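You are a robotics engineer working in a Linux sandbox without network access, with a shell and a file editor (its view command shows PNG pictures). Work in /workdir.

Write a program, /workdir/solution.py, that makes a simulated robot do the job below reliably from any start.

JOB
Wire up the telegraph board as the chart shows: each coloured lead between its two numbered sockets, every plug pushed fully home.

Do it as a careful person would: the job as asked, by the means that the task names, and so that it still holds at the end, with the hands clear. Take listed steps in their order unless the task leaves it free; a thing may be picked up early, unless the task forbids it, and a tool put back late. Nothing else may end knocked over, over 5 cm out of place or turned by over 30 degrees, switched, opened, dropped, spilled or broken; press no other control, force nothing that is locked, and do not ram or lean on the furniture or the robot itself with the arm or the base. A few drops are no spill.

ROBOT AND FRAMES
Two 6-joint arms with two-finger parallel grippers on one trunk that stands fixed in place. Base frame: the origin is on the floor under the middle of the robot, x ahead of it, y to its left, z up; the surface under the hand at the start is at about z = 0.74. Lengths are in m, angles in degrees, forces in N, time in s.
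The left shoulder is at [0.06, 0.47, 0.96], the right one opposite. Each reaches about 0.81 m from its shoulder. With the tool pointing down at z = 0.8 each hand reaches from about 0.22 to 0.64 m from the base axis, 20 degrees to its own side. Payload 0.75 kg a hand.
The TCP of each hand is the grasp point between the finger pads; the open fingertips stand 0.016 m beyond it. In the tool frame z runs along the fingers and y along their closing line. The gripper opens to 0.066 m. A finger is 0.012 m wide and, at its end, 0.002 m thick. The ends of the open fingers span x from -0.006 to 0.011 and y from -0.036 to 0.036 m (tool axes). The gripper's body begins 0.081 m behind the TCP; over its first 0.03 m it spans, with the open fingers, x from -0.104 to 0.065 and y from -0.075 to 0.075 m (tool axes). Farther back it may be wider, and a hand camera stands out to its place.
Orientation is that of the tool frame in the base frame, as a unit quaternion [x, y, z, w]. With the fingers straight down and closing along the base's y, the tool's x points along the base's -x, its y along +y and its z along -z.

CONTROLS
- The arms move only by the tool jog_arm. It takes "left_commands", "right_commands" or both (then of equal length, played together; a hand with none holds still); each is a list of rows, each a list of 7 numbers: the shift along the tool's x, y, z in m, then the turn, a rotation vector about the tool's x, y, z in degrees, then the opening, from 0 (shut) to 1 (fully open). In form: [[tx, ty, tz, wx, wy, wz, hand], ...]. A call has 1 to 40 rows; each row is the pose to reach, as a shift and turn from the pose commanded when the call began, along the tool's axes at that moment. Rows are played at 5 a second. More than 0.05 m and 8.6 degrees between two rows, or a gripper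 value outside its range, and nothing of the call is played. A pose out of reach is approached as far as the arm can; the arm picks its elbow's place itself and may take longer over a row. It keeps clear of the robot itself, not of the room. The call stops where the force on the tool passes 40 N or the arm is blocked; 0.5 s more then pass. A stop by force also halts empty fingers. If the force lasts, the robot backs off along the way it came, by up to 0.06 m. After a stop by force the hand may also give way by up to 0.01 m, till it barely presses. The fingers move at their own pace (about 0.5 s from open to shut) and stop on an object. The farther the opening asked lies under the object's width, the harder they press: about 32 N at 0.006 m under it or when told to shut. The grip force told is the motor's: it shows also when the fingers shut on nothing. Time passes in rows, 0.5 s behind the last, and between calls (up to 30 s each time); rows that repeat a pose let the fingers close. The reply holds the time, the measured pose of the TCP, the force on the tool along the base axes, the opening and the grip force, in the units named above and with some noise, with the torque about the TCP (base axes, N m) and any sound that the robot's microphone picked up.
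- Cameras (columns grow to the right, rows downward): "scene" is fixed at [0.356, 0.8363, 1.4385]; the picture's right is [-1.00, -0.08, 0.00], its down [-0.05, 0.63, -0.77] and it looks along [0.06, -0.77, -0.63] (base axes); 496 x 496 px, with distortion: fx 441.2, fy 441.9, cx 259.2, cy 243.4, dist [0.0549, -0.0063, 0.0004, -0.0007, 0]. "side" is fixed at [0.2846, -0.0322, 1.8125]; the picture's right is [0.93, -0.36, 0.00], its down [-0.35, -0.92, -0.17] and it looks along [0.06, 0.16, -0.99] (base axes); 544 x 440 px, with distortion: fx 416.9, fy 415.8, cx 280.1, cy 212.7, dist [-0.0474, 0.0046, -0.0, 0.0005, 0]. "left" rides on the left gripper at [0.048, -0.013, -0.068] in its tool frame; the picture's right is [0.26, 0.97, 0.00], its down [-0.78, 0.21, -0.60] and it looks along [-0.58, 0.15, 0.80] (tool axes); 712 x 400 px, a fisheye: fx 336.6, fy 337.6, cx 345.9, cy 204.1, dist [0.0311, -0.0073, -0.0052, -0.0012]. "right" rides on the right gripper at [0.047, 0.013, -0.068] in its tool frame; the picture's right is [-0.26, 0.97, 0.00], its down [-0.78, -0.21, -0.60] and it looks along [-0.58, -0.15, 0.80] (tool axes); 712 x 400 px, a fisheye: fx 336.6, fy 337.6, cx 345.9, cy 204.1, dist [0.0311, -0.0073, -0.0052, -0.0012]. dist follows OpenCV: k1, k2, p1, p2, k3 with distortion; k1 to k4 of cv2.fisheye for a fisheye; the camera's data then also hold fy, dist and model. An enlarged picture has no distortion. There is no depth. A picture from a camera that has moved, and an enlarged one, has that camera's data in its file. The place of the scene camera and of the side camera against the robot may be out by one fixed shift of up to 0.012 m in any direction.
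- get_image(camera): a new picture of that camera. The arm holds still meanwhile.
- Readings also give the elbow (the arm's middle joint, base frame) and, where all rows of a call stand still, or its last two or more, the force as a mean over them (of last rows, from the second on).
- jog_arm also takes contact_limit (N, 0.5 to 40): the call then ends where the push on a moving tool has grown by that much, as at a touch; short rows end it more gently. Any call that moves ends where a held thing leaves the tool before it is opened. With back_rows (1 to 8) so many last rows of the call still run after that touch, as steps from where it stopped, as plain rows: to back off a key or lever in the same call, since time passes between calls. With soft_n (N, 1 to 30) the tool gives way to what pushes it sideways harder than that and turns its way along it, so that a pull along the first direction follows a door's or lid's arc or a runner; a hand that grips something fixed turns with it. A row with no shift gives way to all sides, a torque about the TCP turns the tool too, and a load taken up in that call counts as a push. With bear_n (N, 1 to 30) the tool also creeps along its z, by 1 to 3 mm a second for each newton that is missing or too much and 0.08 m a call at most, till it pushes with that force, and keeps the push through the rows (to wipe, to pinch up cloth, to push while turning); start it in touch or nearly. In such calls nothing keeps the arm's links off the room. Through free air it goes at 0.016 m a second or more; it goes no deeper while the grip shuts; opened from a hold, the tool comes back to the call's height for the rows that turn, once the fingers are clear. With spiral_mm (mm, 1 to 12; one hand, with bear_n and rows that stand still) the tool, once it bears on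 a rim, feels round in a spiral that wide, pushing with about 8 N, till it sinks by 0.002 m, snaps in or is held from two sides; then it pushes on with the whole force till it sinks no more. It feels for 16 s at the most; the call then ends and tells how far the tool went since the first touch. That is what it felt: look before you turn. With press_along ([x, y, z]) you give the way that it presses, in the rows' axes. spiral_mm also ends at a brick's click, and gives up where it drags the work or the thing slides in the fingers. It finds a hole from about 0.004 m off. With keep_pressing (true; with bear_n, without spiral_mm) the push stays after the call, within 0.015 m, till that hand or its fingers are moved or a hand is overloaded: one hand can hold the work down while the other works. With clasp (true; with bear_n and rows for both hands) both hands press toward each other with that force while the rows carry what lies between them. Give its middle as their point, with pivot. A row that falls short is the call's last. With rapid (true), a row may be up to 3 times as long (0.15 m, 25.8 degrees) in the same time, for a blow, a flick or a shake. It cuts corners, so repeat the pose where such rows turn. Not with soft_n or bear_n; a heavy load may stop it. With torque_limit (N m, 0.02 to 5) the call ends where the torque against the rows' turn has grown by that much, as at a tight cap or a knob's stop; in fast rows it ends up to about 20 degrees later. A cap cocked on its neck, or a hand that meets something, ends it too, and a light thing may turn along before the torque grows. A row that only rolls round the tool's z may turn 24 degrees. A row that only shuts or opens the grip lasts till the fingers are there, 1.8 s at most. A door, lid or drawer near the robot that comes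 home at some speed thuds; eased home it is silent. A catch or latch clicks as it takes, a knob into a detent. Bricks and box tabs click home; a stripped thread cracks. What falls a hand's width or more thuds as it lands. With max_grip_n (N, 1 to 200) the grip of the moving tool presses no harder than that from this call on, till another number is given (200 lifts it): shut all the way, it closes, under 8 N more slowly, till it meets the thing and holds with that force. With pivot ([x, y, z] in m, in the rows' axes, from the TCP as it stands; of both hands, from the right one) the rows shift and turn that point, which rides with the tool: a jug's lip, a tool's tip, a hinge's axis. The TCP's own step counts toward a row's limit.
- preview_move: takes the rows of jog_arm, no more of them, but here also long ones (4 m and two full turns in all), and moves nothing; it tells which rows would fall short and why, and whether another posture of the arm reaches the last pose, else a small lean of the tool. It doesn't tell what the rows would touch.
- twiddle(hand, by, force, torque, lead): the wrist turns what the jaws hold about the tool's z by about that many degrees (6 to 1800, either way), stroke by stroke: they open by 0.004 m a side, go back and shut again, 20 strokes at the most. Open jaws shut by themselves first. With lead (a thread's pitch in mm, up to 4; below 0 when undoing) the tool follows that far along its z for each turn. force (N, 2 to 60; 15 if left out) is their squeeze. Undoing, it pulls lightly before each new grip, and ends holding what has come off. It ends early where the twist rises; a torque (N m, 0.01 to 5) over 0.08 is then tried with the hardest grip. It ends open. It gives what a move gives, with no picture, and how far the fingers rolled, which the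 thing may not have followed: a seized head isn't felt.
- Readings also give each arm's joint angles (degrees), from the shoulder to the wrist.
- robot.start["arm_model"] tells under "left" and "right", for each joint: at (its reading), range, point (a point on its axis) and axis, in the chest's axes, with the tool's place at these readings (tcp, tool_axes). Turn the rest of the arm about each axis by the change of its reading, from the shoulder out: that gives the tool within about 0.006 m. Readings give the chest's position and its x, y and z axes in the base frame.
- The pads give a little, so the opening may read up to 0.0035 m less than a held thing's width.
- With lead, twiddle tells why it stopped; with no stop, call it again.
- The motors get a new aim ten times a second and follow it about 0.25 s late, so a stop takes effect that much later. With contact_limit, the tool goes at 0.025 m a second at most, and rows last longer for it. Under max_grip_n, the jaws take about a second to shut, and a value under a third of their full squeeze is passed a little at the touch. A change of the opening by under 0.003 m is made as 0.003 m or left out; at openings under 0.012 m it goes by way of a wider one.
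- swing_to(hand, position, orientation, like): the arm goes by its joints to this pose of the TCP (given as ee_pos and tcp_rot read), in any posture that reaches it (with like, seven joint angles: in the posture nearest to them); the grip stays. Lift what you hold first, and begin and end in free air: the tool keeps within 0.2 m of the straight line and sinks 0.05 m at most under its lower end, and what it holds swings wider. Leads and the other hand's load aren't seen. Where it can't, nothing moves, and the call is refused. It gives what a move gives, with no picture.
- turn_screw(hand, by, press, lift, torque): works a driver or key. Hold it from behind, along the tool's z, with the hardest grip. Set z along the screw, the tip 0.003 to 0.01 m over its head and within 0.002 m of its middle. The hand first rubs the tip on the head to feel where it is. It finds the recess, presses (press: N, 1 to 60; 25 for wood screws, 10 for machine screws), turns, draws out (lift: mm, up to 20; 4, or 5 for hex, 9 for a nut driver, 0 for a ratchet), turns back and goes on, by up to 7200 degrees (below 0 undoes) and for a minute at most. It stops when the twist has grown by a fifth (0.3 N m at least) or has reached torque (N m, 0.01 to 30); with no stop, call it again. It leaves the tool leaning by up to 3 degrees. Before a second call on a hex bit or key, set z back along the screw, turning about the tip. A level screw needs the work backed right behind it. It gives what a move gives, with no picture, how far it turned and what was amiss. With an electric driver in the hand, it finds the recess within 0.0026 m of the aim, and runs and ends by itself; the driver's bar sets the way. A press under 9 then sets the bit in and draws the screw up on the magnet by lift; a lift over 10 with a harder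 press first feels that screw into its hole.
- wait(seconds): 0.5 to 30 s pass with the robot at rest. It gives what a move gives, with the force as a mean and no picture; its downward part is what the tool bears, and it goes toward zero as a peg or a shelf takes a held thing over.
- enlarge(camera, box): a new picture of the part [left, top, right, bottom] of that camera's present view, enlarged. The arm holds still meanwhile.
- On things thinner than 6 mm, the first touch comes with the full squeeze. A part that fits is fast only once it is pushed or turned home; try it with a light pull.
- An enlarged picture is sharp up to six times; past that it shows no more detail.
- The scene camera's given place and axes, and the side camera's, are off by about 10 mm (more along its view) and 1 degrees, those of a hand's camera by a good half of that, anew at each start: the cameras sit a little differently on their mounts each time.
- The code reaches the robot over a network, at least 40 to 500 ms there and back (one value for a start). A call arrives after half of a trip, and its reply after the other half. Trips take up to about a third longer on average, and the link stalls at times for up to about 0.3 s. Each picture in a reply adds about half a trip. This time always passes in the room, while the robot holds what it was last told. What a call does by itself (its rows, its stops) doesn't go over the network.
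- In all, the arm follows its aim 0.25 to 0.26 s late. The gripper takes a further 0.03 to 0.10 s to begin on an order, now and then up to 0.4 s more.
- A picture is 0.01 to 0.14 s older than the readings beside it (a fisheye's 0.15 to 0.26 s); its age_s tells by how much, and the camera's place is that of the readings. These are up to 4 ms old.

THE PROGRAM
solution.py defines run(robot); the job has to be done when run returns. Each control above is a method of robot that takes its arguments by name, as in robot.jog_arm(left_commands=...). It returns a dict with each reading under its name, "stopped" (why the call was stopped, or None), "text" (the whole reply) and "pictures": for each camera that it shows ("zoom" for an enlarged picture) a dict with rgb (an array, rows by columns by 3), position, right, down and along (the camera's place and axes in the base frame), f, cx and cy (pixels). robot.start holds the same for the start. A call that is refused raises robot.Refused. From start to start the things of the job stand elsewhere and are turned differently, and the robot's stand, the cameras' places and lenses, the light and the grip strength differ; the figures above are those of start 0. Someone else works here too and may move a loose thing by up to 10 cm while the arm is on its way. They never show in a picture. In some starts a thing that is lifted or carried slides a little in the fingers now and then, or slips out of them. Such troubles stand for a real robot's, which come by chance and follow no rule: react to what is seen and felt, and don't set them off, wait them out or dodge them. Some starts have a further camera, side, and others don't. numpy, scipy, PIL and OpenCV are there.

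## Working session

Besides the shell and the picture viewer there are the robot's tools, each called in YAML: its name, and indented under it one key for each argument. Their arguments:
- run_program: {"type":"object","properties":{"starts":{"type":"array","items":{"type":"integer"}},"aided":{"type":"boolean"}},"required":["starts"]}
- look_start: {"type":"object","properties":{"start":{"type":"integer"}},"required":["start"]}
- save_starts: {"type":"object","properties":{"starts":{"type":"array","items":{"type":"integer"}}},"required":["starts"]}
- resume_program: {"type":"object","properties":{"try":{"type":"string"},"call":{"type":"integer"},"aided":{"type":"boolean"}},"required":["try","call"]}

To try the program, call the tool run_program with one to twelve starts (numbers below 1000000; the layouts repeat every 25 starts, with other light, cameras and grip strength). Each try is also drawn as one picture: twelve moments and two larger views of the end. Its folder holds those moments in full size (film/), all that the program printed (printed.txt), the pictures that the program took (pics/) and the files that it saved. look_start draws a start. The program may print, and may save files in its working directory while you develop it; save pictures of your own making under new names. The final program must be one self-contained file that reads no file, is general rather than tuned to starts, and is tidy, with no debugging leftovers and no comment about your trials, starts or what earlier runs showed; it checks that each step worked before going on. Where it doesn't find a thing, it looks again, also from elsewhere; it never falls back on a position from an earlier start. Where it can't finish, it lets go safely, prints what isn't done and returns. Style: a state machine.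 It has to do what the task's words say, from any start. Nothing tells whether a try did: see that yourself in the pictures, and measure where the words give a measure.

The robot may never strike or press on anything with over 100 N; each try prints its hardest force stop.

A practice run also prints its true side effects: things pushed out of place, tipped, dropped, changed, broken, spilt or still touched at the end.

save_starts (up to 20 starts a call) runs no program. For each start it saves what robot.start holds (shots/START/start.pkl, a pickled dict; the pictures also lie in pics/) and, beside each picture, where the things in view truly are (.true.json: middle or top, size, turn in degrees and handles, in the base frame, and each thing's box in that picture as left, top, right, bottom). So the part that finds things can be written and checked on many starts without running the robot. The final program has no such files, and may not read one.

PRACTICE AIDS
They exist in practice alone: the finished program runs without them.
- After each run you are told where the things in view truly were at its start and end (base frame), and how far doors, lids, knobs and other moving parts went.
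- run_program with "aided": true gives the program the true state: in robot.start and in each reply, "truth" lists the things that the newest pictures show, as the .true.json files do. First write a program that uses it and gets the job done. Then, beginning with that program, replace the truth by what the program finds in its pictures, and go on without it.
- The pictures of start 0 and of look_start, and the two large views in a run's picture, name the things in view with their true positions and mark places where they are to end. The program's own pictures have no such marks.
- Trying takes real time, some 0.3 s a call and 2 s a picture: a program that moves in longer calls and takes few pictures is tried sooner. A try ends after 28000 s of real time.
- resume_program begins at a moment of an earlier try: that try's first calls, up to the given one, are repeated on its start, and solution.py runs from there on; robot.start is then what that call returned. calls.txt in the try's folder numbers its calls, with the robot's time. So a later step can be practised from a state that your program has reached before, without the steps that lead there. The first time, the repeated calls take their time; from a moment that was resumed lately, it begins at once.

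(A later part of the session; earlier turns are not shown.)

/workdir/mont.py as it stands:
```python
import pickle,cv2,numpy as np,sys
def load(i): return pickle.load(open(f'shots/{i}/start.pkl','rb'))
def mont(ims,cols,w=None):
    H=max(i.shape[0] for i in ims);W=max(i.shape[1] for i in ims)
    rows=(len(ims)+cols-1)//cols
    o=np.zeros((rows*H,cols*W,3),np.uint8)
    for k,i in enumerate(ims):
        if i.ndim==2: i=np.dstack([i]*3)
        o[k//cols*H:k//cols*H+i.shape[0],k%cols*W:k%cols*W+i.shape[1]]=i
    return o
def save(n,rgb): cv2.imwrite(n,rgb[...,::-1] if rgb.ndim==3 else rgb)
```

```bash
cd /workdir && cat src/f_plan.py src/z_dev.py
```

```text
# ---------------------------------------------------------------- planning

GRASP_WIDTH, VIEW_WIDTH = 0.028, 0.05
GRIP_POINT = np.array([-0.0145, 0.0, 0.0])  # on the plug's axis
PAD_END = np.array([FINGER_MIDDLE, 0.0, FINGER_END])
HOVER, CARRY_HEIGHT, STANDOFF = 0.04, 0.07, 0.02
HANGING_HEIGHT = CORD_LENGTH + 0.11  # of a plug whose whole lead hangs clear of the table
TILTS = (22, 28, 18, 35)

# A pinch is a place along a plug, with the opening that the fingers come down with. A plug that is
# hemmed in is taken by its cord's end or its pin, and only to be laid down in a free spot.
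Pinch = namedtuple("Pinch", "part x opening cost")
PINCHES = [Pinch("body", GRIP_POINT[0] - back, opening, 40 * back + 30 * (GRASP_WIDTH - opening))
           for back in (0, 0.003, 0.006, 0.009) for opening in (GRASP_WIDTH, 0.023, 0.019)]
PINCHES += [Pinch("cord", -0.04, 0.018, 1.2), Pinch("pin", 0.012, 0.014, 1.4)]
# With a turn of 180 the hand faces the plug's cord.
Grip = namedtuple("Grip", "arm tilt lean turn pinch", defaults=[PINCHES[0]])
Plan = namedtuple("Plan", "cost plug grip socket spot")  # to a socket, or else to a spot on the table


def grasp_pose(grip, plug):
    """The tool's pose around a lying plug, with the fingertips just off the table."""
    R = attitude(heading_of(plug.R[:, 0]) + grip.turn, grip.tilt, grip.lean)
    lowest = ((both_fingers(FINGERTIP, grip.pinch.opening) - PAD_END) @ R[2]).min()
    depth = (0.0005 - PLUG_RADIUS - lowest) / R[2, 2]
    return Pose(plug.outward([grip.pinch.x, 0, 0]) + depth * R[:, 2] - R @ PAD_END, R)


def drawn_back(tool, distance):
    return tool.shifted(-distance * tool.R[:, 2])


def squeezed(held):
    """A plug's pose in the tool's frame once the pads have centred it and lined it up."""
    x, y = unit(held.R[:, 0] * [1, 0, 1]), np.array([0.0, 1.0, 0.0])
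    R = np.stack([x, y, np.cross(x, y)], 1)
    return Pose(held.outward(GRIP_POINT) * [1, 0, 1] - R @ GRIP_POINT, R)


def usual_hold(tilt):
    plug = Pose(np.zeros(3), np.eye(3))
    return squeezed(grasp_pose(Grip(None, tilt, 0, 0), plug).inverse())


def socket_pose(socket, held, lean, gap, rise=0.0):
    """The tool's pose that has a held plug in line with a socket, a gap short of home."""
    return socket @ Pose([-gap, 0, rise], about([1, 0, 0], lean)) @ held.inverse()


class Planner:
    """Chooses hands, grips and places by what the arms can reach and what is in the way."""

    def __init__(self, board, table):
        self.board, self.table = board, table
        self.approaches = {}

    def vantage(self, arm, target, distance, tilts=(-5, 5, -15, 15, 25, 35), sight=PAD_END):
        """A pose whose camera sees a target from this distance, in line with a point of the tool."""
        for tilt, heading in itertools.product(tilts, (0, -20, -40, -60)):
            R = attitude(heading * arm.side, tilt)
            pose = Pose(target - R @ (arm.mount.p + distance * unit(sight - arm.mount.p)), R)
            if arm.ease(pose) > 0.3 and self.board.clearance(pose, FULL_OPENING) > 0.02:
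                return pose
        return None

    def approach(self, arm, held, index):
        """The cost of bringing a held plug to a socket, and the lean to do it with."""
        options = [(np.inf, 0)]
        for lean in range(-25, 26, 5):
            poses = [socket_pose(self.board.socket(index), held, lean, *where)
                     for where in ((0, 0), (-0.012, 0), (0.06, 0.033))]
            ease = min(map(arm.ease, poses))
            if ease > 0.1 and self.board.clearance(poses[0], GRASP_WIDTH) > 0.004:
                options.append((3 * (1 - ease) ** 2 + (lean / 20) ** 2, lean))
        return min(options)

    def usual_approach(self, arm, tilt, index):
        if (arm, tilt, index) not in self.approaches:
            self.approaches[arm, tilt, index] = self.approach(arm, usual_hold(tilt), index)
        return self.approaches[arm, tilt, index]

    def grip_cost(self, grip, plug, least_ease=0.12):
        tool = grasp_pose(grip, plug)
        ease = grip.arm.ease(tool)
        if ease < least_ease or grip.arm.ease(drawn_back(tool, HOVER)) < least_ease:
            return np.inf
        if self.board.clearance(tool, grip.pinch.opening) < 0.004:
            return np.inf
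        return 1.5 * (1 - ease) ** 2 + 0.03 * abs(grip.tilt - TILTS[0]) + 0.12 * abs(grip.lean) + grip.turn / 180

    def clutter_cost(self, plug, pinch=PINCHES[0]):
        """How much lies where the fingers would come down and shut beside a plug; other plugs count most."""
        along, aside = pinch.x + np.linspace(-0.007, 0.007, 8), np.arange(0.0095, pinch.opening / 2 + 0.004, 0.001)
        cost = 0.0
        for side in (-1, 1):
            zone = plug.outward(np.stack(np.meshgrid(along, side * aside, 0), -1))
            cost += np.sort(self.table.clutter_at(zone), axis=None)[-5:].mean()
            cost += 2 * any(near_body(other, zone, 0.016, PLUG_RADIUS).any() for other in self.table.plugs
                            if np.linalg.norm(other.outward(PLUG_MIDDLE) - plug.outward(PLUG_MIDDLE)) > 0.007)
        return cost

    def best_pinch(self, grip, plug, failures):
        """The grip with the pinch that has most room, and has failed least."""
        return min((grip._replace(pinch=pinch) for pinch in PINCHES), key=lambda grip: (
            self.grip_cost(grip, plug, 0) + self.clutter_cost(plug, grip.pinch)
            + grip.pinch.cost + failures[grip.pinch.part]))

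    def aloft(self, arm, x, y, height):
        """A pose from which a held lead hangs down over this place before the board, or as near as the arm gets."""
        R = attitude(-40 * arm.side, 45)
        point = self.board.face.outward([x, y, height - SOCKET_HEIGHT]) + 0.055 * level(-40 * arm.side)
        poses = (Pose(point + [0, arm.side * more, 0] - R @ PAD_END, R) for more in np.arange(0, 0.4, 0.01))
        return next(pose for pose in poses if arm.ease(pose) > 0.2)

    def airing(self, arm, plug, goal, socket):
        """Poses that draw a lead up until it hangs free, and poses that lay it down from its free end on.

        The free plug is to land in a clear place near its socket, while the held one goes on to a goal.
        """
        start, goal = self.board.face.inward(plug.p)[1], self.board.face.inward(goal)[1]
        bed = np.stack(np.meshgrid(np.arange(-0.16, -0.09, 0.003), np.arange(-0.025, 0.026, 0.003), -SOCKET_HEIGHT), -1)

        def cost(y):
            return (5 * self.table.clutter_at(self.board.face.outward(bed + [0, y, 0])).mean()
                    + 2 * ((y - goal) * (SOCKET_ROW[socket] - goal) < 0)
                    + 3 * abs(y - SOCKET_ROW[socket]) + 10 * max(0.0, 0.09 - abs(y - goal), abs(y - goal) - 0.2))

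        y = min((y for y in np.arange(-0.36, 0.37, 0.01) if arm.side * self.board.face.outward([0, y, 0])[1] > 0), key=cost)
        rise = [self.aloft(arm, -0.15, start, height) for height in (0.2, 0.32, HANGING_HEIGHT)]
        return rise, [self.aloft(arm, x, y + part * (goal - y), height) for x, part, height in (
            (-0.11, 0, HANGING_HEIGHT), (-0.12, 0, 0.35), (-0.22, 0.15, 0.26), (-0.22, 0.7, 0.16))]

    def direct(self, plug, sockets, leans=(0, -5, 5, -10, 10)):
        """The best plan that takes a plug straight to one of these sockets, or None."""
        plans = []
        for arm, tilt in itertools.product(self.board.arms, TILTS):
            cost, index = min((self.usual_approach(arm, tilt, index)[0], index) for index in sockets)
            if cost < np.inf:
                grips = [Grip(arm, tilt, lean, 0) for lean in leans]
                plans += [Plan(cost + self.grip_cost(grip, plug), plug, grip, index, None) for grip in grips]
        return cheapest(plans)

    def onward_cost(self, spot, plug, sockets):
        """The cost of taking a plug on from a spot, where its cord may turn it aside or back as it was."""
        costs = []
        for R in (spot.R, about(UP, 45) @ spot.R, about(UP, -45) @ spot.R, about(UP, heading_of(plug.R[:, 0]))):
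            plan = self.direct(Pose(spot.outward(PLUG_TAIL) - R @ PLUG_TAIL, R), sockets, leans=(0,))
            if not (plan or costs):
                return 12 + 20 * abs(spot.p[1])
            costs.append(plan.cost if plan else 3)
        return np.mean(costs)

    def relay(self, plug, sockets, anchor, grips=None):
        """The best plan that lays a plug down where it can be taken to one of these sockets, or None."""
        if grips is None:
            grips = itertools.starmap(Grip, itertools.product(
                self.board.arms, (*TILTS, 8), (0, -5, 5, -10, 10, -15, 15), (0, 180)))
            grips = sorted(((self.grip_cost(grip, plug), grip) for grip in grips), key=lambda pair: pair[0])
            grips = [pair for pair in grips if pair[0] < np.inf][:10]
        bed = np.stack(np.meshgrid(np.arange(-0.045, 0.02, 0.003), np.arange(-0.015, 0.016, 0.003), 0), -1)
        spots = []
        for x, y, heading in itertools.product(np.arange(-0.21, -0.07, 0.02), np.arange(-0.4, 0.41, 0.02),
                                               (-30, 0, 30, heading_of(plug.R[:, 0]))):
            R = about(UP, heading)
            spot = Pose(self.board.face.outward([x, y, PLUG_RADIUS - SOCKET_HEIGHT]) - R @ PLUG_MIDDLE, R)
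            if anchor is None or np.linalg.norm(spot.outward(PLUG_TAIL) - anchor) < CORD_LENGTH - 0.06:
                spots.append((2 * self.clutter_cost(spot) + 10 * self.table.clutter_at(spot.outward(bed)).mean()
                              + 2 * np.linalg.norm(spot.p - plug.p) + abs(heading) / 200 + 10 * max(0, -0.18 - x), spot))
        best = None
        for cost, spot in sorted(spots, key=lambda pair: pair[0]):
            if best and cost >= best.cost:
                break
            plan = cheapest(Plan(cost + own + self.grip_cost(grip, spot), plug, grip, None, spot) for own, grip in grips)
            if plan and not (best and plan.cost >= best.cost):
                plan = plan._replace(cost=plan.cost + self.onward_cost(spot, plug, sockets))
                best = cheapest(filter(None, [best, plan]))
        return best


def cheapest(plans):
    return min((plan for plan in plans if plan.cost < np.inf), key=lambda plan: plan.cost, default=None)


# ================= development harness (not part of the final program)
import pickle as _pk, builtins as _b, time as _time, traceback as _tb, os as _os, sys as _sys
_LOG = []; _PICS = {}; _OUT = open("out.txt", "w"); _N = [0]; _SNAP = {}; _J = [None]; _NOTES = {}; _BASE = [0]
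np.set_printoptions(precision=1, suppress=True, linewidth=200)
def _say(*a): _b.print(f"[{_N[0]}]", *a, file=_OUT, flush=True)
def print(*a):
    _say('!!', *a); _b.print(f"[{_N[0]}]", *a)
_call = Link.call
def _logged(self, name, **k):
    r = _call(self, name, **k); _N[0] += 1
    _LOG.append((_N[0], name, k, {a: b for a, b in self.readings.items() if a not in ("pictures", "arm_model")}, r.get("heard"), _sys._getframe(2).f_code.co_name))
    if r.get("heard") and r["heard"] != "snap": _say("HEARD", r["heard"])
    for c, p in r["pictures"].items():
        _PICS[_N[0]] = dict({a: b for a, b in p.items() if a != "rgb"}, cam=k.get("camera"), box=k.get("box"))
    return r
Link.call = _logged
def _mm(v): return np.round(1000 * np.asarray(v), 1)
def _pl(p): return f"{_mm(p.outward(PLUG_MIDDLE)).round()} h{heading_of(p.R[:, 0]):.0f}" if p else None
def _hd(h): return f"{_mm(h.outward(GRIP_POINT))[[0, 2]]} p{np.degrees(np.arcsin(h.R[2, 0])):.1f}"
def _freeze(j):
    def A(a): return a and a.hand
    def PL(p): return p and tuple(p._replace(grip=(A(p.grip.arm), *p.grip[1:4], tuple(p.grip.pinch)), plug=_P(p.plug), spot=_P(p.spot)))
    plan = PL(j.plan)
    return dict(values=j.board.values, arm=A(j.arm), wiring=j.wiring, colour=j.colour, plan=plan, held=_P(j.held), socket=_P(j.socket), home=set(j.home), top=j.uppermost,
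                seated={k: (PL(a), _P(p), _P(s), f) for k, (a, p, s, f) in j.seated.items()}, fresh=dict(j.fresh_starts), setbacks=dict(j.setbacks), last={k: list(v) for k, v in j.table.last_seen.items()},
                arms=[(a.grey, a.lead, a.opening) for a in j.arms], clutter=(j.table.clutter * 255).astype(np.uint8)[::2, ::2], ncal=len(j.board.finger_maps))
def _P(p): return p and (p.p, p.R)
def _thaw(j, d):
    def A(h): return h and j.arms[HANDS.index(h)]
    def P(p): return p and Pose(*p)
    j.board.adopt(d['values']); j.arm = A(d['arm']); j.wiring = d['wiring']; j.colour = d['colour']; j.held = P(d['held']); j.socket = P(d['socket']); j.home = set(d['home']); j.uppermost = d.get('top')
    def PL(t): c, plug, g, s, spot = t; return Plan(c, P(plug), Grip(A(g[0]), *g[1:4], Pinch(*g[4]) if len(g) > 4 else PINCHES[0]), s, P(spot))
    j.plan = d['plan'] and PL(d['plan'])
    j.seated = {k: Seat(PL(a), P(p), P(s), f[0] if f else np.array([6., -6, -2])) for k, (a, p, s, *f) in d['seated'].items()}; j.fresh_starts = Counter(d.get('fresh', {})); j.setbacks = Counter(d['setbacks']); j.table.last_seen = d['last']
    for a, (g, l, o) in zip(j.arms, d['arms']): a.grey, a.lead, a.opening = g, l, o
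    j.table.clutter = cv2.resize(d['clutter'], j.table.SIZE[::-1]).astype(np.float32) / 255
    j.board.finger_maps = {a: None for a in j.arms[:d['ncal']]}
def _wrap(owner, name, after=None, before=None):
    f = getattr(owner, name) if not isinstance(owner, dict) else owner[name]
    def g(*a, **k):
        memo = before(*a, **k) if before else None
        r = f(*a, **k)
        if after: after(r, memo, *a, **k)
        return r
    g.__name__ = name
    if isinstance(owner, dict): owner[name] = g
    else: setattr(owner, name, g)
class _Stop(Exception): pass
def _state(name):
    def before(j):
        _SNAP[_N[0]] = name, _freeze(j)
        if _DEV.get('stop') and _DEV['stop'](j, name) or _N[0] > _DEV.get('most', 800): raise _Stop()
        if name in ('pick_up', 'lay_down'):
            p = j.plan; g = p.grip
            _say(name, j.colour, g.arm.hand[0], g[1:4], _pl(p.plug), '->', p.socket + 1 if p.spot is None else _pl(p.spot), f'cost {p.cost:.1f}')
        elif name == 'study_chart':
            _say('face', _mm(j.board.face.p), round(j.board.heading, 2))
        elif name in ('recover', 'inspect', 'finish', 'draw_free', 'pull_out'): _say(name)
    _wrap(Job, name, None, before)
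for _n in 'calibrate study_chart choose_lead find_plug pick_up draw_free lay_down insert confirm pull_out inspect recover finish'.split(): _state(_n)
_LAST = {}
def _fitted(r, m, view, guess, colour, prior):
    _LAST.setdefault('fits', []).append(r); _NOTES.setdefault(_N[0], []).append((prior.__name__, colour, _P(guess), _P(r[0]), r[1]))
_wrap(globals(), 'fit_plug', _fitted)
def _ring(r, m, view, socket, cover):
    _LAST['ring'] = r and _mm(socket.inward(r.p)); _NOTES.setdefault(_N[0], []).append(('ring', None, _P(socket), _P(r), 0))
_wrap(globals(), 'fit_ring', _ring)
_wrap(Job, 'measure_hold', lambda r, m, j: _say('  hold', _hd(m), '->', _hd(j.held), f"ag {max(n[4] for n in _NOTES[_N[0]]):.2f}/{len(_NOTES[_N[0]])}"), lambda j: j.held)
_wrap(Job, 'plug_in', lambda r, m, j, i: _say('  gap', i + 1, r and _mm(-r.p[0]), r and np.degrees(r.R[1:, 0]), 'ag', round(max(float(f[1]) for f in _LAST['fits'][-3:]), 2), 'ring', _LAST['ring']))
_wrap(Job, 'grasp', lambda r, m, j, plug: _say('  grasp', j.plan.grip.pinch[:2], 'w', j.arm.width, 'off', _mm(m.outward(GRIP_POINT)), 'plug dz', _mm(plug.outward(PLUG_MIDDLE)[2] - j.board.table - PLUG_RADIUS), 'open', _mm(_LAST['open'])),
      lambda j, plug: (_LAST.update(open=j.arm.width), j.arm.pose.inverse() @ plug)[1])
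_TR = []
def _creep(r, m, arm, point, goal, way, step, turn=None): _TR.append((step, arm.pose.outward(point), None, arm.force, goal, way))
_wrap(Arm, 'creep', _creep)
_wrap(Arm, 'press', lambda r, m, arm, point, force, turn=None: _TR.append((None, arm.pose.outward(_J[0].held.outward(PIN_TIP)), force, arm.force)))
def _pushed(r, m, j, drag, efforts):
    socket = j.socket
    T = np.array([socket.inward(t[1]) for t in _TR]); k = sum(t[0] is not None for t in _TR); e = np.argmin(np.abs(T[:, 0] + 0.0005))
    _say('  push', j.plan.socket + 1, 'IN' if r else 'JAM', 'snap' if j.link.sounds['snap'] > m else 'SILENT', 'n', k, len(T) - k, 'ring', _LAST.get('ring'), 'entry', _mm(T[e]), 'idle', drag[0].round(),
         ' '.join(f'{1000 * p[0]:.1f}/{t[3][0]:.0f}' for p, t in zip(T[max(k - 1, 0):], _TR[max(k - 1, 0):])), ('STOP ' + j.link.readings['stopped'][30:75]) if j.link.readings['stopped'] else '')
    _TR.clear()
_wrap(Job, 'push', _pushed, lambda j, *a: j.link.sounds['snap'])
_wrap(Job, 'steer_in', None, lambda j, aim: _TR.clear())
_wrap(Job, 'take_seated', lambda r, m, j, gap: _TR.clear())
_wrap(Job, 'pull_out', lambda r, m, j: _say('  pulled', ' '.join(f'{1000 * j.socket.inward(t[1])[0]:.1f}/{t[3][0]:.0f}' for t in _TR)))
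def _lowered(r, m, j, *a):
    if _DEV.get('lower'): _say('  lower', [(float(_mm(t[0])), float(_mm(t[5] @ (t[4] - t[1])))) for t in _TR])
_wrap(Job, 'lower', _lowered, lambda j, *a: _TR.clear())
def _watch(r, m, arm, *a, **k):
    if _sys._getframe(2).f_code.co_name == 'draw_free':
        if _DEV.get('film') == 1 or _DEV.get('film') and k.get('pause'): arm.link.call('get_image', camera='scene')
_wrap(Arm, 'move', _watch)
def run(robot):
    t = _time.process_time(); first = None
    try:
        if 'resume' in _DEV:
            now = robot.start; src = _DEV['resume']
            old = _pk.load(open(f'/workdir/runs/{src[0]}/log.pkl', 'rb'))
            robot.start = old['start']; j = Job(robot); j.link.readings.update(now)
            name, d = old['snap'][src[1]]; _thaw(j, d); _N[0] = src[1]
            for a in j.arms: a.read_joints()
            j.calibrate = getattr(j, src[2] if len(src) > 2 else name)
            if _DEV.get('prepare'): _DEV['prepare'](j)
        else: j = Job(robot)
        _J[0] = j; j.run()
    except _Stop: pass
    except Exception:
        _say(_tb.format_exc()); _b.print(_tb.format_exc()[-1200:])
    finally:
        _say("cpu", _time.process_time() - t, 'home', sorted(k + 1 for k in _J[0].home), 't', _J[0].link.readings['t'])
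        st = dict(robot.start); st['pictures'] = {h: dict(st['pictures'][h], rgb=np.zeros(st['pictures'][h]['rgb'].shape[:2], bool)) for h in HANDS}
        _pk.dump(dict(log=_LOG, pics=_PICS, start=st, snap=_SNAP, notes=_NOTES), open("log.pkl", "wb"))
```

```bash
cd /workdir && sed -n 1,300p src/g_job.py
```

```text
# ---------------------------------------------------------------- the job

LEAD_ORDER = ("white", "green", "blue", "yellow", "red")
# After so many setbacks a lead is left for later, is pulled out and laid anew, or is given up.
PUT_OFF, LAY_ANEW, GIVE_UP = 4, 8, 24
# What is tried, one after the other, whenever a pin stops in its socket: the force in N, and how far
# the plug is rocked to the side and up.
EFFORTS = ((9, 0, 0), (14, 0, 0), (18, 0, 0), (20, 0, 1.5), (20, 0, -1.5), (20, 1.5, 0), (20, -1.5, 0),
           (24, 0, 0), (27, 0, 0), (27, 0, 1), (27, 0, -1), (27, 0, 0))

# outlook: a pose of the hand that shows the plug; drag: the force that friction alone shows on the way in
Seat = namedtuple("Seat", "plan socket outlook drag")


class Job:
    """The state machine. Each state is a method that returns the next state, or None at the end."""

    def __init__(self, robot):
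        self.link = Link(robot)
        self.arms = [Arm(self.link, hand) for hand in HANDS]
        self.board = Board(self.arms)
        self.table = Table(self.board)
        self.planner = Planner(self.board, self.table)
        self.arm = None  # the arm at work; the other one is parked
        self.wiring = []  # each socket's colour
        self.seated = {}  # a Seat for each socket that has a plug in it
        self.home = set()  # those of them whose plug is pushed fully home
        self.colour = self.plan = self.held = self.socket = None
        self.uppermost = None  # the lead that was last drawn free and laid on top of the others
        self.setbacks = Counter()  # for each lead
        self.fresh_starts = Counter()  # how often each lead was pulled out for its setbacks
        self.failures = Counter()  # of the pinches on the plug at hand
        self.inspections = 0

    def run(self):
        state = self.calibrate
        while state:
            try:
                state = state()
            except Trouble as trouble:
                print(f"{state.__name__}: {trouble}")
                self.setbacks[self.colour] += 1
                if state == self.finish:
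                    break
                state = self.finish if self.setbacks[self.colour] > GIVE_UP + 2 * PUT_OFF else self.recover
        self.report()

    # states

    def calibrate(self):
        """Find the board, and fit each arm and its camera to views of the sockets and the fingers."""
        for arm in self.arms:
            if arm in self.board.finger_maps:
                continue
            self.use(arm)
            arm.opening = 1.0
            views = [self.first_sight(arm)]
            for depth, y, z, heading, tilt, lean in (
                    (0.17, 0.10, 0.90, -25, 30, 10), (0.10, 0.06, 0.83, 20, 35, 0), (0.09, 0.18, 0.84, -30, 12, -15),
                    (0.18, 0.22, 0.86, -5, 30, 15), (0.10, 0.30, 0.84, -40, 22, 0), (0.09, 0.27, 0.86, 15, 20, 15),
                    (0.14, 0.15, 0.95, -60, 15, 0), (0.14, 0.12, 0.88, 45, 20, -10), (0.06, 0.17, 0.81, 0, 22, 0)):
                pose = Pose([self.board.face.p[0] - depth, arm.side * (y - 0.03) + 0.03, z],
                            attitude(self.board.heading + arm.side * heading, tilt, arm.side * lean))
                if arm.ease(pose) > 0 and self.board.clearance(pose, FULL_OPENING) > 0.012:
                    arm.move(pose, pause=2)
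                    views.append(arm.look())
                    if self.board.note_sockets(views[-1]):
                        self.board.fit()
            self.board.note_fingers(views)
            if self.board.fit() > 2:
                self.board.forget()
                raise Trouble("the views of the board do not agree")
        return self.study_chart

    def study_chart(self):
        for arm in sorted(self.arms, key=lambda arm: arm is not self.arm):
            for y, sight, distance in itertools.product((0.05, -0.03, 0.12), (0.02, 0.0), (0.5, 0.58)):
                plane = self.board.face @ Pose([0.26, y, 0.12], np.eye(3))
                pose = self.planner.vantage(arm, plane.p, distance, (55, 45, 35), PAD_END + [sight, 0, 0])
                if pose:
                    self.use(arm).opening = 1.0
                    arm.move(pose, pause=2)
                    self.wiring = read_chart(arm.look(), plane)
                    if self.wiring:
                        return self.choose_lead
        raise Trouble("the chart could not be read")

    def choose_lead(self):
        """Take the leads in their order, but put off one that gives much trouble, or begin it anew."""
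        for self.colour in sorted(LEAD_ORDER, key=lambda colour: self.setbacks[colour] // PUT_OFF):
            if not self.free_sockets() or self.setbacks[self.colour] >= GIVE_UP:
                continue
            if self.seated_ends() and self.setbacks[self.colour] // LAY_ANEW > self.fresh_starts[self.colour]:
                self.fresh_starts[self.colour] += 1
                self.visit(self.seated_ends()[0])
                return self.pull_out
            return self.find_plug
        self.colour = None
        return self.inspect

    def find_plug(self):
        """Look for a loose plug of the lead, where one was seen last and then everywhere, and plan its way."""
        for place in self.search_places():
            plugs = self.look_at(place)
            if not plugs:
                continue
            self.plan = self.make_plan(plugs)
            if self.plan and self.plan.spot:
                self.look_at(self.plan.spot.outward(PLUG_MIDDLE), self.plan.grip.arm)
                self.plan = self.make_plan(plugs)
            if self.plan:
                return self.pick_up
        self.setbacks[self.colour] += PUT_OFF - 1
        raise Trouble(f"no {self.colour} plug was found within reach")

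    def pick_up(self):
        """Look at the plug from close above, choose where to pinch it, and lift it."""
        grip = self.plan.grip
        arm, plug = self.use(grip.arm), self.plan.plug
        arm.opening = VIEW_WIDTH / FULL_OPENING
        for _ in range(3):
            tool, middle = grasp_pose(grip, plug), plug.outward(PLUG_MIDDLE)
            arm.move(drawn_back(tool, HOVER + 0.03), drawn_back(tool, HOVER), pause=1)
            view = arm.look_closely(middle, 0.1)
            plugs = self.survey(view, middle, 0.06)
            if not plugs:
                raise Trouble("the plug is not under the hand")
            plug = min(plugs, key=lambda other: np.linalg.norm(other.outward(PLUG_MIDDLE) - middle))
            if self.planner.grip_cost(grip, plug, least_ease=0) == np.inf:
                return self.replan(plug)
            wanted = grasp_pose(grip, plug)
            if (np.linalg.norm(drawn_back(wanted, HOVER).p - arm.pose.p) < 0.012
                    and angle_between(wanted.R[:, 1], arm.pose.R[:, 1]) < 5):
                break
        else:
            raise Trouble("the hand does not get in line with the plug")
        grip = self.planner.best_pinch(grip, plug, self.failures + Counter(body=1.5 * under_cord(view, plug, self.colour)))
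        self.plan = self.plan._replace(grip=grip, plug=plug)
        if grip.pinch.part != "body":
            self.plan = self.plan_lay_down(plug)
        self.failures[grip.pinch.part] += 1
        arm.opening = grip.pinch.opening / FULL_OPENING
        self.lower(grasp_pose(grip, plug))
        self.grasp(plug)
        self.lift()
        if grip.pinch.part == "body" and under_cord(*self.measure_hold(), self.colour) and self.failures["body"] < 3:
            raise Trouble("another cord is caught on the plug")
        self.failures.clear()
        return self.draw_free if self.buried() else self.lay_down if self.plan.spot else self.insert

    def draw_free(self):
        """Raise the lead until it hangs clear of all others, then lay its other end down on top of them."""
        arm, plan = self.arm, self.plan
        goal = plan.spot.p if plan.spot else self.board.socket(plan.socket).p
        other = next(index for index in self.free_sockets() if index != plan.socket)
        rise, descent = self.planner.airing(arm, plan.plug, goal, other)
        for pose in rise:
            arm.move(pose, step=0.02)
            self.check_hold()
        arm.move(descent[0], step=0.02, pause=5)
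        arm.move(*descent[1:], step=0.015)
        self.uppermost = self.colour
        self.table.last_seen[self.colour] = [self.board.face.outward(
            [-0.14, self.board.face.inward(descent[1].p)[1], PLUG_RADIUS - SOCKET_HEIGHT])]
        return self.lay_down if plan.spot else self.insert

    def lay_down(self):
        arm, tool = self.arm, grasp_pose(self.plan.grip, self.plan.spot)
        arm.move(tool.shifted(UP * (CARRY_HEIGHT - PLUG_RADIUS)))
        self.lower(tool, 0.025)
        self.let_go()
        self.table.last_seen[self.colour].insert(0, self.plan.spot.outward(PLUG_MIDDLE))
        self.setbacks[self.colour] += 0.5
        return self.choose_lead

    def insert(self):
        """Bring the plug before its socket, measure both in one picture and push; if it jams, aim anew."""
        arm, index = self.arm, self.plan.socket
        self.socket, lean = self.board.socket(index), self.planner.approach(arm, self.held, index)[1]
        gap = PIN_LENGTH + STANDOFF
        arm.move(socket_pose(self.socket, self.held, lean, gap + 0.027, CARRY_HEIGHT - SOCKET_HEIGHT))
        for y, z in ((0, 0), (0, 0), (0, 1.5), (0, -1.5), (1.5, 0), (-1.5, 0), (0, 3), (0, -3)):
            for _ in range(3):
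                way_in = [socket_pose(self.socket, self.held, lean, gap + more) for more in (0.018, 0)]
                arm.move(*way_in, step=0.012, pause=1)
                arm.settle(way_in[-1], 0.004)
                view, plug = self.measure_hold()
                self.socket = fit_ring(view, self.socket, plug.outward(PLUG_HULL)) or self.socket
                plug = self.socket.inverse() @ arm.pose @ self.held
                if angle_between(plug.R[:, 0], [1, 0, 0]) < 4 and np.linalg.norm(plug.outward(PIN_TIP)[1:]) < 0.006:
                    break
            if self.board.clearance(socket_pose(self.socket, self.held, lean, 0.006), arm.width) < 0.001:
                raise Trouble("the plug is held too near its pin")
            aim = np.array([0, y, z]) / 1000
            drag = self.steer_in(aim)
            if self.push(drag, EFFORTS):
                self.seated[index] = Seat(self.plan, self.socket, drawn_back(arm.pose, HOVER), drag)
                self.let_go()
                return self.confirm
        raise Trouble(f"the pin does not find socket {index + 1}")

    def confirm(self):
        """Check that the plug is home, by its snap and in a picture; if it is not, take it again and push on."""
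        index = self.plan.socket
        for attempt in range(4):
            snapped, plug = index in self.home, self.plug_in(index)
            gap = -plug.p[0] if plug else 0.0 if snapped else 0.004
            if gap < ((0.0011, 0.0017) if snapped else (-np.inf, 0.0008))[attempt > 0]:
                self.home.add(index)
                return self.choose_lead
            if gap > 0.0025:
                self.home.discard(index)
            if attempt < 3:
                self.take_seated(gap)
                self.push(self.seated[index].drag, EFFORTS[1:3] + EFFORTS[7:8] if index in self.home else EFFORTS[1:])
                self.let_go()
        self.home.discard(index)
        self.setbacks[self.colour] += PUT_OFF
        return self.pull_out if self.setbacks[self.colour] < GIVE_UP else self.choose_lead

    def pull_out(self):
        """Draw a plug from its socket again, to put it down or to lay its whole lead anew."""
        arm, index, way = self.arm, self.plan.socket, self.socket.R[:, 0]
        plug = self.plug_in(index)
        self.take_seated(-plug.p[0] if plug else 0.0)
        for force in (10, 14, 18, 22, 26, 30, 30, 30):
            arm.press(self.held.p, -self.seated[index].drag - force * way)
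            if self.tip()[0] < 0 or not self.holding():
                break
        arm.relax()
        if self.tip()[0] >= 0 or not self.holding():
            self.let_go()
            raise Trouble(f"the plug does not come out of socket {index + 1}")
        del self.seated[index]
        self.home.discard(index)
        self.uppermost = None
        self.lift()
        self.plan = self.plan._replace(grip=self.plan.grip._replace(pinch=PINCHES[0]))
        if self.buried():
            return self.draw_free
        self.plan = self.plan_lay_down(arm.pose @ self.held)
        return self.lay_down

    def inspect(self):
        """Look at every plug once more, as the later leads may have pulled at it."""
        self.inspections += 1
        for index in sorted(self.seated, key=lambda index: (self.seated[index].plan.grip.arm is not self.arm, index)):
            self.visit(index)
            plug = self.plug_in(index)
            if plug.p[0] < -0.0025 if plug else self.link.sounds["pop"]:
                self.home.discard(index)
            if index not in self.home and self.setbacks[self.wiring[index]] < GIVE_UP and self.inspections <= 8:
                self.colour = self.wiring[index]
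                return self.confirm
        return self.finish

    def recover(self):
        """Get the hand clear, and put down what it still holds."""
        arm = self.arm
        if self.holding():
            arm.relax()
            if (arm.pose @ self.held).p[2] > self.board.table + 0.02:
                arm.move(arm.pose.shifted(-0.02 * self.board.face.R[:, 0]), step=0.01)
            self.lift()
            self.plan = self.plan_lay_down(arm.pose @ self.held)
            return self.lay_down
        if arm:
            self.let_go()
        if len(self.board.finger_maps) < 2 or not self.wiring:
            return self.calibrate if self.setbacks[None] < 3 else self.finish
        return self.choose_lead

    def finish(self):
        if self.held:
            self.let_go()
        self.use(None)

    def report(self):
        if not self.wiring:
            print("Not done: no lead is wired, as the board or the chart was not found.")
        for index, colour in enumerate(self.wiring or []):
            if index not in self.home:
                print(f"Not done: the {colour} plug is not home in socket {index + 1}.")

    # looking

    def first_sight(self, arm):
        """Look for the row of sockets from afar, from one place after another."""
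        for x, z, heading, tilt in ((0.32, 0.97, 0, 32), (0.32, 0.97, 8, 24), (0.30, 1.0, -8, 38),
                                    (0.27, 1.02, 15, 30), (0.27, 1.02, -15, 22), (0.27, 0.94, 0, 42)):
            pose = Pose([x, 0.04 + 0.08 * arm.side, z], attitude(heading, tilt))
            if arm.ease(pose) > 0:
                arm.move(pose, pause=2)
                view = arm.look()
                arm.grey = table_grey(view)
                if self.board.note_sockets(view):
                    self.board.fit()
                    return view
```

```bash
cd /workdir && sed -n 300,560p src/g_job.py
```

```text
                    return view
        raise Trouble(f"the {arm.hand} camera does not find the board")

    def free_sockets(self):
        return [index for index, colour in enumerate(self.wiring) if colour == self.colour and index not in self.seated]

    def seated_ends(self):
        return [index for index in self.seated if self.wiring[index] == self.colour]

    def anchor(self):
        """Where the cord leaves the lead's seated plug, if one is seated."""
        return next((self.board.socket(index).outward(PLUG_TAIL) for index in self.seated_ends()), None)

    def buried(self):
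        """Whether the lead is loose at both ends and may still lie under another or be hooked round it."""
        return self.uppermost != self.colour and self.anchor() is None

    def search_places(self):
        anchor = self.anchor()
        known = list(self.table.last_seen[self.colour])
        grid = [self.board.face.outward([x, y, PLUG_RADIUS - SOCKET_HEIGHT])
                for x in (-0.1, -0.19) for y in np.arange(-0.42, 0.43, 0.105)]
        if anchor is not None:
            known = [anchor + capped(place - anchor, CORD_LENGTH) for place in known]
            grid = [place for place in grid if np.linalg.norm(place - anchor) < CORD_LENGTH + 0.08]
        start = known[0] if known else self.arm.pose.p
        pending = known + sorted(grid, key=lambda place: np.linalg.norm(place - start) - place[0])
        visited = []
        while pending:
            visited.append(pending.pop(0))
            yield visited[-1]
            pending = [place for place in self.table.last_seen[self.colour] + pending
                       if all(np.linalg.norm(place - other) > 0.04 for other in visited)]

    def look_at(self, place, arm=None):
        """Survey the table around a place; returns the lead's loose plugs there."""
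        arm = arm or max(self.arms, key=lambda arm: arm.side * place[1] + 0.1 * (arm is self.arm))
        pose = self.planner.vantage(arm, place, 0.25)
        if not pose:
            return []
        self.use(arm).opening = 1.0
        arm.move(pose, pause=1)
        return self.survey(arm.look(), place, 0.18)

    def survey(self, view, place, radius):
        colours = {colour for index, colour in enumerate(self.wiring) if index not in self.seated}
        return self.table.survey(view, place, radius, colours, self.seated)[self.colour]

    def make_plan(self, plugs):
        """Choose a plug and its way. The left plug goes to the left socket, so that the cord makes no loop."""
        plans = []
        for plug in plugs:
            sockets, middle = self.free_sockets(), plug.outward(PLUG_MIDDLE)
            partners = [place for place in self.table.last_seen[self.colour] if np.linalg.norm(place - middle) > 0.01]
            if partners and len(sockets) > 1:
                sockets = sockets[:1] if plug.inward(partners[0])[1] < 0 else sockets[1:]
            plan = self.planner.direct(plug, sockets)
            plans.append((self.planner.clutter_cost(plug) + (plan.cost if plan else 5), plug, sockets, plan))
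        for _, plug, sockets, plan in sorted(plans, key=lambda entry: entry[0]):
            plan = plan or self.planner.relay(plug, sockets, self.anchor())
            if plan:
                return plan
        return None

    def replan(self, plug):
        """Plan again for a plug that turns out to lie otherwise than it seemed from afar."""
        self.setbacks[self.colour] += 0.5
        self.plan = self.make_plan([plug])
        if not self.plan or self.setbacks[self.colour] >= GIVE_UP:
            raise Trouble("no hand can take the plug as it lies")
        return self.pick_up

    def plan_lay_down(self, plug):
        """Keep the grip, and find a free spot for the plug; failing that, it goes back to where it lay."""
        return (self.planner.relay(plug, self.free_sockets(), self.anchor(), [(0.0, self.plan.grip)])
                or self.plan._replace(spot=self.plan.plug))

    def measure_hold(self):
        """Measure the plug in the fingers, where it may have slid; returns the view and the plug in it."""
        arm, fits = self.arm, []
        self.check_hold()
        view = arm.look_closely((arm.pose @ self.held).outward(0.2 * PIN_TIP), 0.085)

        def between_pads(plug):
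            now = view.tool.inverse() @ plug
            shift = now.outward(GRIP_POINT) - expected.outward(GRIP_POINT)
            return [*(shift / [0.002, 0.0003, 0.002]), *(expected.R.T @ now.R[:, 0])[1:] / [0.01, 0.05]]

        for slide in (0, 0.005, -0.005, 0.01, -0.01, 0.015):
            expected = self.held @ Pose([slide, 0, 0], np.eye(3))
            fits.append(fit_plug(view, view.tool @ expected, self.colour, between_pads))
            if fits[-1][1] > 0.86:
                break
        plug, agreement = max(fits, key=lambda fit: fit[1])
        if agreement < 0.66:
            raise Trouble("the plug does not sit in the fingers as it should")
        self.held = squeezed(view.tool.inverse() @ plug)
        return view, plug

    def plug_in(self, index):
        """Look at a socket; returns its plug in the socket's frame, or None if the picture shows none."""
        view = self.arm.look_closely(self.socket.outward(PLUG_MIDDLE), 0.085)
        socket = self.socket = fit_ring(view, self.socket, self.socket.outward(PLUG_HULL)) or self.socket

        def in_socket(plug):
            return [*socket.inward(plug.p)[1:] / 0.0001, *(socket.R.T @ plug.R[:, 0])[1:] / 0.03]

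        fits = [fit_plug(view, socket @ Pose([-gap, 0, 0], np.eye(3)), self.wiring[index], in_socket)
                for gap in (0, 0.005, 0.01)]
        plug, agreement = max(fits, key=lambda fit: fit[1])
        return socket.inverse() @ plug if agreement > 0.62 else None

    # moving

    def use(self, arm):
        """Make an arm the one at work, and park the other."""
        for other in self.arms:
            if other is not arm and self.arm in (other, None):
                here = other.pose
                other.move(here.shifted(UP * max(0.0, 0.86 - here.p[2])),
                           Pose([0.33, other.side * 0.45, 1.0], attitude(0, 0)))
        self.arm = arm
        return arm

    def visit(self, index):
        """Go back to a seated plug, with the open hand where its camera shows it."""
        self.plan, self.socket, outlook, _ = self.seated[index]
        arm = self.use(self.plan.grip.arm)
        arm.opening = VIEW_WIDTH / FULL_OPENING
        arm.move(arm.pose.shifted(0.02 * UP), outlook.shifted(0.02 * UP), outlook, pause=1)

    def take_seated(self, gap):
        """Shut the fingers on a plug that is this far from home in its socket."""
        arm, index, held = self.arm, self.plan.socket, usual_hold(self.plan.grip.tilt)
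        tool = socket_pose(self.socket, held, self.planner.approach(arm, held, index)[1], gap + 0.003)
        arm.opening = GRASP_WIDTH / FULL_OPENING
        arm.move(drawn_back(tool, HOVER))
        self.lower(tool)
        arm.set_fingers(0)
        if arm.width < 0.008:
            del self.seated[index]
            self.home.discard(index)
            raise Trouble(f"the plug has left socket {index + 1}")
        self.held = squeezed(arm.pose.inverse() @ self.socket @ Pose([-gap, 0, 0], np.eye(3)))

    def lower(self, tool, leeway=0.0045):
        """Go along the fingers to a pose, in small steps at the end, and stop at a touch."""
        arm, way, goal = self.arm, tool.R[:, 2], tool.outward(PAD_END)
        arm.move(drawn_back(tool, 0.028), drawn_back(tool, 0.018), step=0.015)
        miss, idle, waits = goal - arm.pose.outward(PAD_END), arm.force[2], 0
        for _ in range(11):
            left = way @ miss
            if left < 0.0007 or idle - arm.force[2] > (3 if left < 0.003 else 7):
                break
            step = min(left, 0.006)
            if 0.012 < left < 0.02 and np.linalg.norm(miss - left * way) > 0.0017 and waits < 3:
                step, waits = 0.0007, waits + 1
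            arm.creep(PAD_END, goal, way, step)
            miss = goal - arm.pose.outward(PAD_END)
            if left < 0.002 and way @ miss > 0.7 * left:
                break
        if idle - arm.force[2] > 2.5:
            arm.relax()
        if way @ miss > leeway:
            raise Trouble("something is in the fingers' way")

    def grasp(self, plug):
        """Shut the fingers on a plug. If they catch a cord beside it too, shut them again higher up."""
        arm = self.arm
        arm.set_fingers(0)
        if arm.width > 0.0126:
            arm.set_fingers(0.021)
            arm.settle(arm.pose.shifted(0.0035 * UP), 0.001)
            arm.set_fingers(0)
        if arm.width > 0.013 or arm.width < 0.0095 and self.plan.grip.pinch.part == "body":
            raise Trouble(f"the fingers shut to {1000 * arm.width:.1f} mm, which is not a plug")
        self.held = squeezed(arm.pose.inverse() @ plug)

    def holding(self):
        return self.held is not None and (self.arm.width > 0.008 or self.plan.grip.pinch.part != "body")

    def check_hold(self):
        if not self.holding():
            raise Trouble("the plug has left the fingers")

    def lift(self):
        """Draw the held plug's pin out from under any cord, then raise it, without stretching its own cord."""
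        arm, anchor, plug = self.arm, self.anchor(), self.arm.pose @ self.held
        tail = plug.outward(PLUG_TAIL)
        goal = self.board.face.inward(tail - 0.03 * plug.R[:, 0])
        goal = self.board.face.outward([min(goal[0], -0.09), goal[1], CARRY_HEIGHT - SOCKET_HEIGHT])
        if anchor is not None:
            goal = anchor + capped(goal - anchor, CORD_LENGTH - 0.04)
        path = [arm.pose.shifted(shift) for shift in (0.004 * UP, 0.008 * UP - 0.028 * plug.R[:, 0], goal - tail)]
        if min(map(arm.ease, path)) < 0 or self.board.clearance(path[1], arm.width) < 0.004:
            path = [arm.pose.shifted(UP * (goal - tail)[2])]
        arm.move(*path, step=0.02)
        self.check_hold()

    def tip(self):
        """Where the held plug's pin ends, in the socket's frame."""
        return self.socket.inward((self.arm.pose @ self.held).outward(PIN_TIP))

    def alignment(self, side=0.0, up=0.0):
        """A step of the turn that puts the held plug in line with its socket, or so many degrees off."""
        miss = np.cross(self.arm.pose.R @ self.held.R[:, 0], self.socket.R @ [1, np.radians(side), np.radians(up)])
        return 0.8 * capped(miss, 0.05) * (np.linalg.norm(miss) > np.radians(0.4))

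    def steer_in(self, aim):
        """Steer the pin to a point of the socket, until it meets resistance; returns the force read before that."""
        arm, way, forces, waits = self.arm, self.socket.R[:, 0], [], 0
        for _ in range(20):
            depth, *aside = self.tip() - aim
            if depth < -0.003 or not forces:
                forces.append(arm.force)
            drag = np.mean(forces[-3:], 0)
            if depth > 0.004 or depth > -0.003 and way @ (arm.force - drag) > 4:
                break
            step = np.clip(-0.4 * depth, 0.003, 0.006)
            if -0.006 < depth < -0.0015 and np.linalg.norm(aside) > (0.0008 if waits < 4 else 0.002):
                if waits == 7:
                    raise Trouble("something pulls the plug aside")
                step, waits = 0.0007 * (waits < 3), waits + 1
            arm.creep(self.held.outward(PIN_TIP), self.socket.outward(aim), way, step, self.alignment() * (depth < -0.007))
        return drag

    def push(self, drag, efforts):
        """Press the plug on until it snaps home or the efforts are spent; False if it jams outside."""
        arm, way, snaps = self.arm, self.socket.R[:, 0], self.link.sounds["snap"]
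        start, effort = self.tip(), 0
        try:
            for _ in range(20):
                force, *rock = efforts[effort]
                before = self.tip()[0]
                arm.press(self.held.p, drag + force * way, self.alignment(*rock))
                depth, *aside = self.tip() - start * [0, 1, 1]
                effort += depth - before < 0.0015
                if (self.link.sounds["snap"] > snaps or effort >= min(len(efforts), 3 if depth < 0.003 else 7 if depth < 0.0045 else 99)
                        or depth > PIN_LENGTH + 0.004 or np.linalg.norm(aside) > 0.005
                        or self.board.clearance(arm.pose, arm.width) < 0.0005):
                    break
            if self.link.sounds["snap"] > snaps and self.board.clearance(arm.pose, arm.width) > 0.003:
                arm.press(self.held.p, drag + max(force + 3, 16) * way, self.alignment())
            arm.relax()
        except Trouble:
            self.check_hold()
        if self.link.sounds["snap"] > snaps:
            self.home.add(self.plan.socket)
        return self.plan.socket in self.home or self.tip()[0] > 0.0045

    def let_go(self):
        arm = self.arm
        if arm.opening == 0:
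            arm.set_fingers(0.026)
        self.held = None
        arm.move(drawn_back(arm.pose, HOVER), step=0.015, pause=1)


def run(robot):
    Job(robot).run()
```

```bash
cd /workdir && cat dbg.py && cat dbg2.py && ls runs | tail -20 && cat sm.py
```

```text
import sys,time,glob,pickle,os
exec(''.join(open(f).read() for f in sorted(glob.glob('/workdir/src/[a-w]_*.py'))))
from mont import *
np.set_printoptions(precision=1,suppress=True,linewidth=220)
class Fake: pass
def flip(a): return np.ascontiguousarray(a[::-1,::-1]).astype(np.uint8)
class Run:
    def __init__(s,name):
        s.dir=sorted(glob.glob(f'/workdir/runs/{name}*'))[0]; s.d=pickle.load(open(s.dir+'/log.pkl','rb'))
        r=Fake(); r.start=s.d['start']; s.job=Job(r); s.log={l[0]:l for l in s.d['log']}
        files=[f for f in sorted(glob.glob(s.dir+'/pics/*.png'),key=lambda f:int(os.path.basename(f).split('_')[0])) if not os.path.basename(f).startswith('000')]
        s.files=dict(zip(sorted(s.d['pics']),files[-len(s.d['pics']):])); s.notes=s.d['notes']
    def at(s,n):
        k=max(k for k in s.d['snap'] if k<n); name,d=s.d['snap'][k]; j=s.job
        j.board.adopt(d['values']); j.link.readings.update(s.log[n][3]); j.wiring=d['wiring']; j.colour=d['colour']; j.seated=d['seated']
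        j.table.clutter=cv2.resize(d['clutter'], j.table.SIZE[::-1]).astype(np.float32)/255
        for a,(g,l,o) in zip(j.arms,d['arms']): a.grey=g; a.read_joints()
        j.arm=d['arm'] and j.arms[HANDS.index(d['arm'])]
        return d
    def view(s,n):
        s.at(n); p=dict(s.d['pics'][n]); p['rgb']=cv2.imread(s.files[n])[...,::-1].copy()
        return View(s.job.arms[HANDS.index(p['cam'])],p)
    def draw(s,n,scale=1.0):
        v=s.view(n); im=v.rgb.astype(np.uint8).copy()
        for note in s.notes.get(n,[]):
            if note[0]=='push': continue
            kind,colour,g,r,ag=note
            for P,c in ((g,(255,0,255)),(r,(0,255,255))):
                if not P or (kind=='lying' and P is g): continue
                P=Pose(*P)
                if kind=='ring':
                    a=np.linspace(0,6.283,40); px=v.project(P.outward(RING_RADIUS*np.stack([0*a,np.cos(a),np.sin(a)],1))); px=np.vstack([px,v.project(P.p)])
                else: px=np.vstack([outline(v,P)[1][::2],v.project(P.outward(PIN_TIP))])
                for q in px: cv2.circle(im,tuple(int(round(x)) for x in q),2 if v.lens.k is None else 0,c,-1)
        im=flip(im)
        if scale!=1: im=cv2.resize(im,None,fx=scale,fy=scale,interpolation=cv2.INTER_AREA)
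        cv2.putText(im,f'{n} {s.log[n][5]}',(5,20),0,0.6,(255,0,255),2); return im
if __name__=='__main__':
    R=Run(sys.argv[1]); ns=[]
    for a in sys.argv[4:]:
        if a.isdigit(): ns.append(int(a))
        elif '-' in a: lo,hi=map(int,a.split('-')); ns+=[n for n in R.files if lo<=n<=hi]
        else: ns+=[n for n in R.files if R.log[n][5]==a]
    save('/workdir/v/s.png',mont([R.draw(n,float(sys.argv[3])) for n in ns],int(sys.argv[2])))
from dbg import *
ims=[]
for a in sys.argv[3:]:
    name,ns=a.split(':'); R=Run(name)
    for b in ns.split(','):
        if b.isdigit(): L=[int(b)]
        elif '-' in b: lo,hi=map(int,b.split('-')); L=[n for n in R.files if lo<=n<=hi]
        else: L=[n for n in R.files if R.log[n][5]==b]
        for n in L:
            im=R.draw(n,float(sys.argv[2])); cv2.putText(im,name[-7:],(5,42),0,0.6,(255,0,255),2); ims.append(im)
save('/workdir/v/s.png',mont(ims,int(sys.argv[1])))
019_start1
019_start2
019_start3
020_start0
020_start1
020_start2
020_start5
021_start0
022_start0
023_start0
024_start0
025_start29
025_start33
025_start38
025_start43
025_start46
025_start48
026_start38
027_start38
028_start48
import sys,glob,re
for a in sys.argv[1:]:
    for d in sorted(glob.glob(f'/workdir/runs/{a}*')):
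        L=open(d+'/out.txt').read().splitlines()
        print(d.split('/')[-1], 'relays',sum(' lay_down ' in l for l in L),'|',L[-1][:110])
        for l in L:
            if re.search(r"!!|JAM|SILENT|HEARD|'cord'|'pin'|Trace|Error|gap \d+ None",l): print('   ',l[:190])
```

```bash
cd /workdir && python3 dbg2.py 3 0.6 028_start48:115,147,160 2>&1 | tail -3; cat runs/028_start48/out.txt | cut -c1-220 | tail -60
```

```text
[88] pull_out
[89]   gap 3 -0.0 [-0.2  0.2] ag 1.0 ring [-0.   0.2  0.3]
[102] HEARD pop
[104]   pulled 13.3/2 13.2/-7 12.5/-11 11.7/-18 9.2/-16 -9.1/-1
[104] draw_free
[113]   hold [ 1.7 13.1] p27.8 -> [ 1.5 11.9] p22.0 ag 1.00/1
[115]   hold [ 1.5 11.9] p22.0 -> [ 1.4 12.1] p20.8 ag 1.00/1
[130]   push 3 IN snap n 7 7 ring None entry [0.6 0.2 0.1] idle 6.0 0.8/16 3.1/8 4.2/9 7.3/16 7.7/18 8.5/19 12.2/14 13.2/22 
[133]   gap 3 -0.6 [-0.6 -1. ] ag 1.0 ring [-0.   0.3  0.7]
[135] pick_up white l (22, 0, 0) [416. 395. 746.] h24 -> 1 cost 0.1
[142]   grasp ('body', np.float64(-0.0145)) w 0.012 off [ 3.7 -0.4 11.5] plug dz 0.9 open 27.8
[144]   hold [ 4.6 11.3] p22.3 -> [ 4.  10.6] p22.7 ag 0.95/1
[147]   hold [ 4.  10.6] p22.7 -> [ 4.  10.5] p22.6 ag 1.00/1
[158]   push 1 JAM SILENT n 6 4 ring None entry [-0.6  0.2  0.1] idle 7.0 0.2/11 2.0/9 2.3/17 2.4/16 2.8/21 
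[160]   hold [ 4.  10.5] p22.6 -> [-0.5  8.7] p26.4 ag 0.97/1
[178]   push 1 IN snap n 9 8 ring None entry [ 0.6 -0.2  1.5] idle 5.0 1.4/12 4.0/5 4.3/9 5.1/12 7.3/15 7.6/18 11.9/14 13.4/17 13.6/25 
[181]   gap 1 -0.6 [-0.5 -0.4] ag 0.99 ring [-0.   0.3  0.4]
[181] cpu 4.5354853859999995 home [1, 3] t 299.7
```

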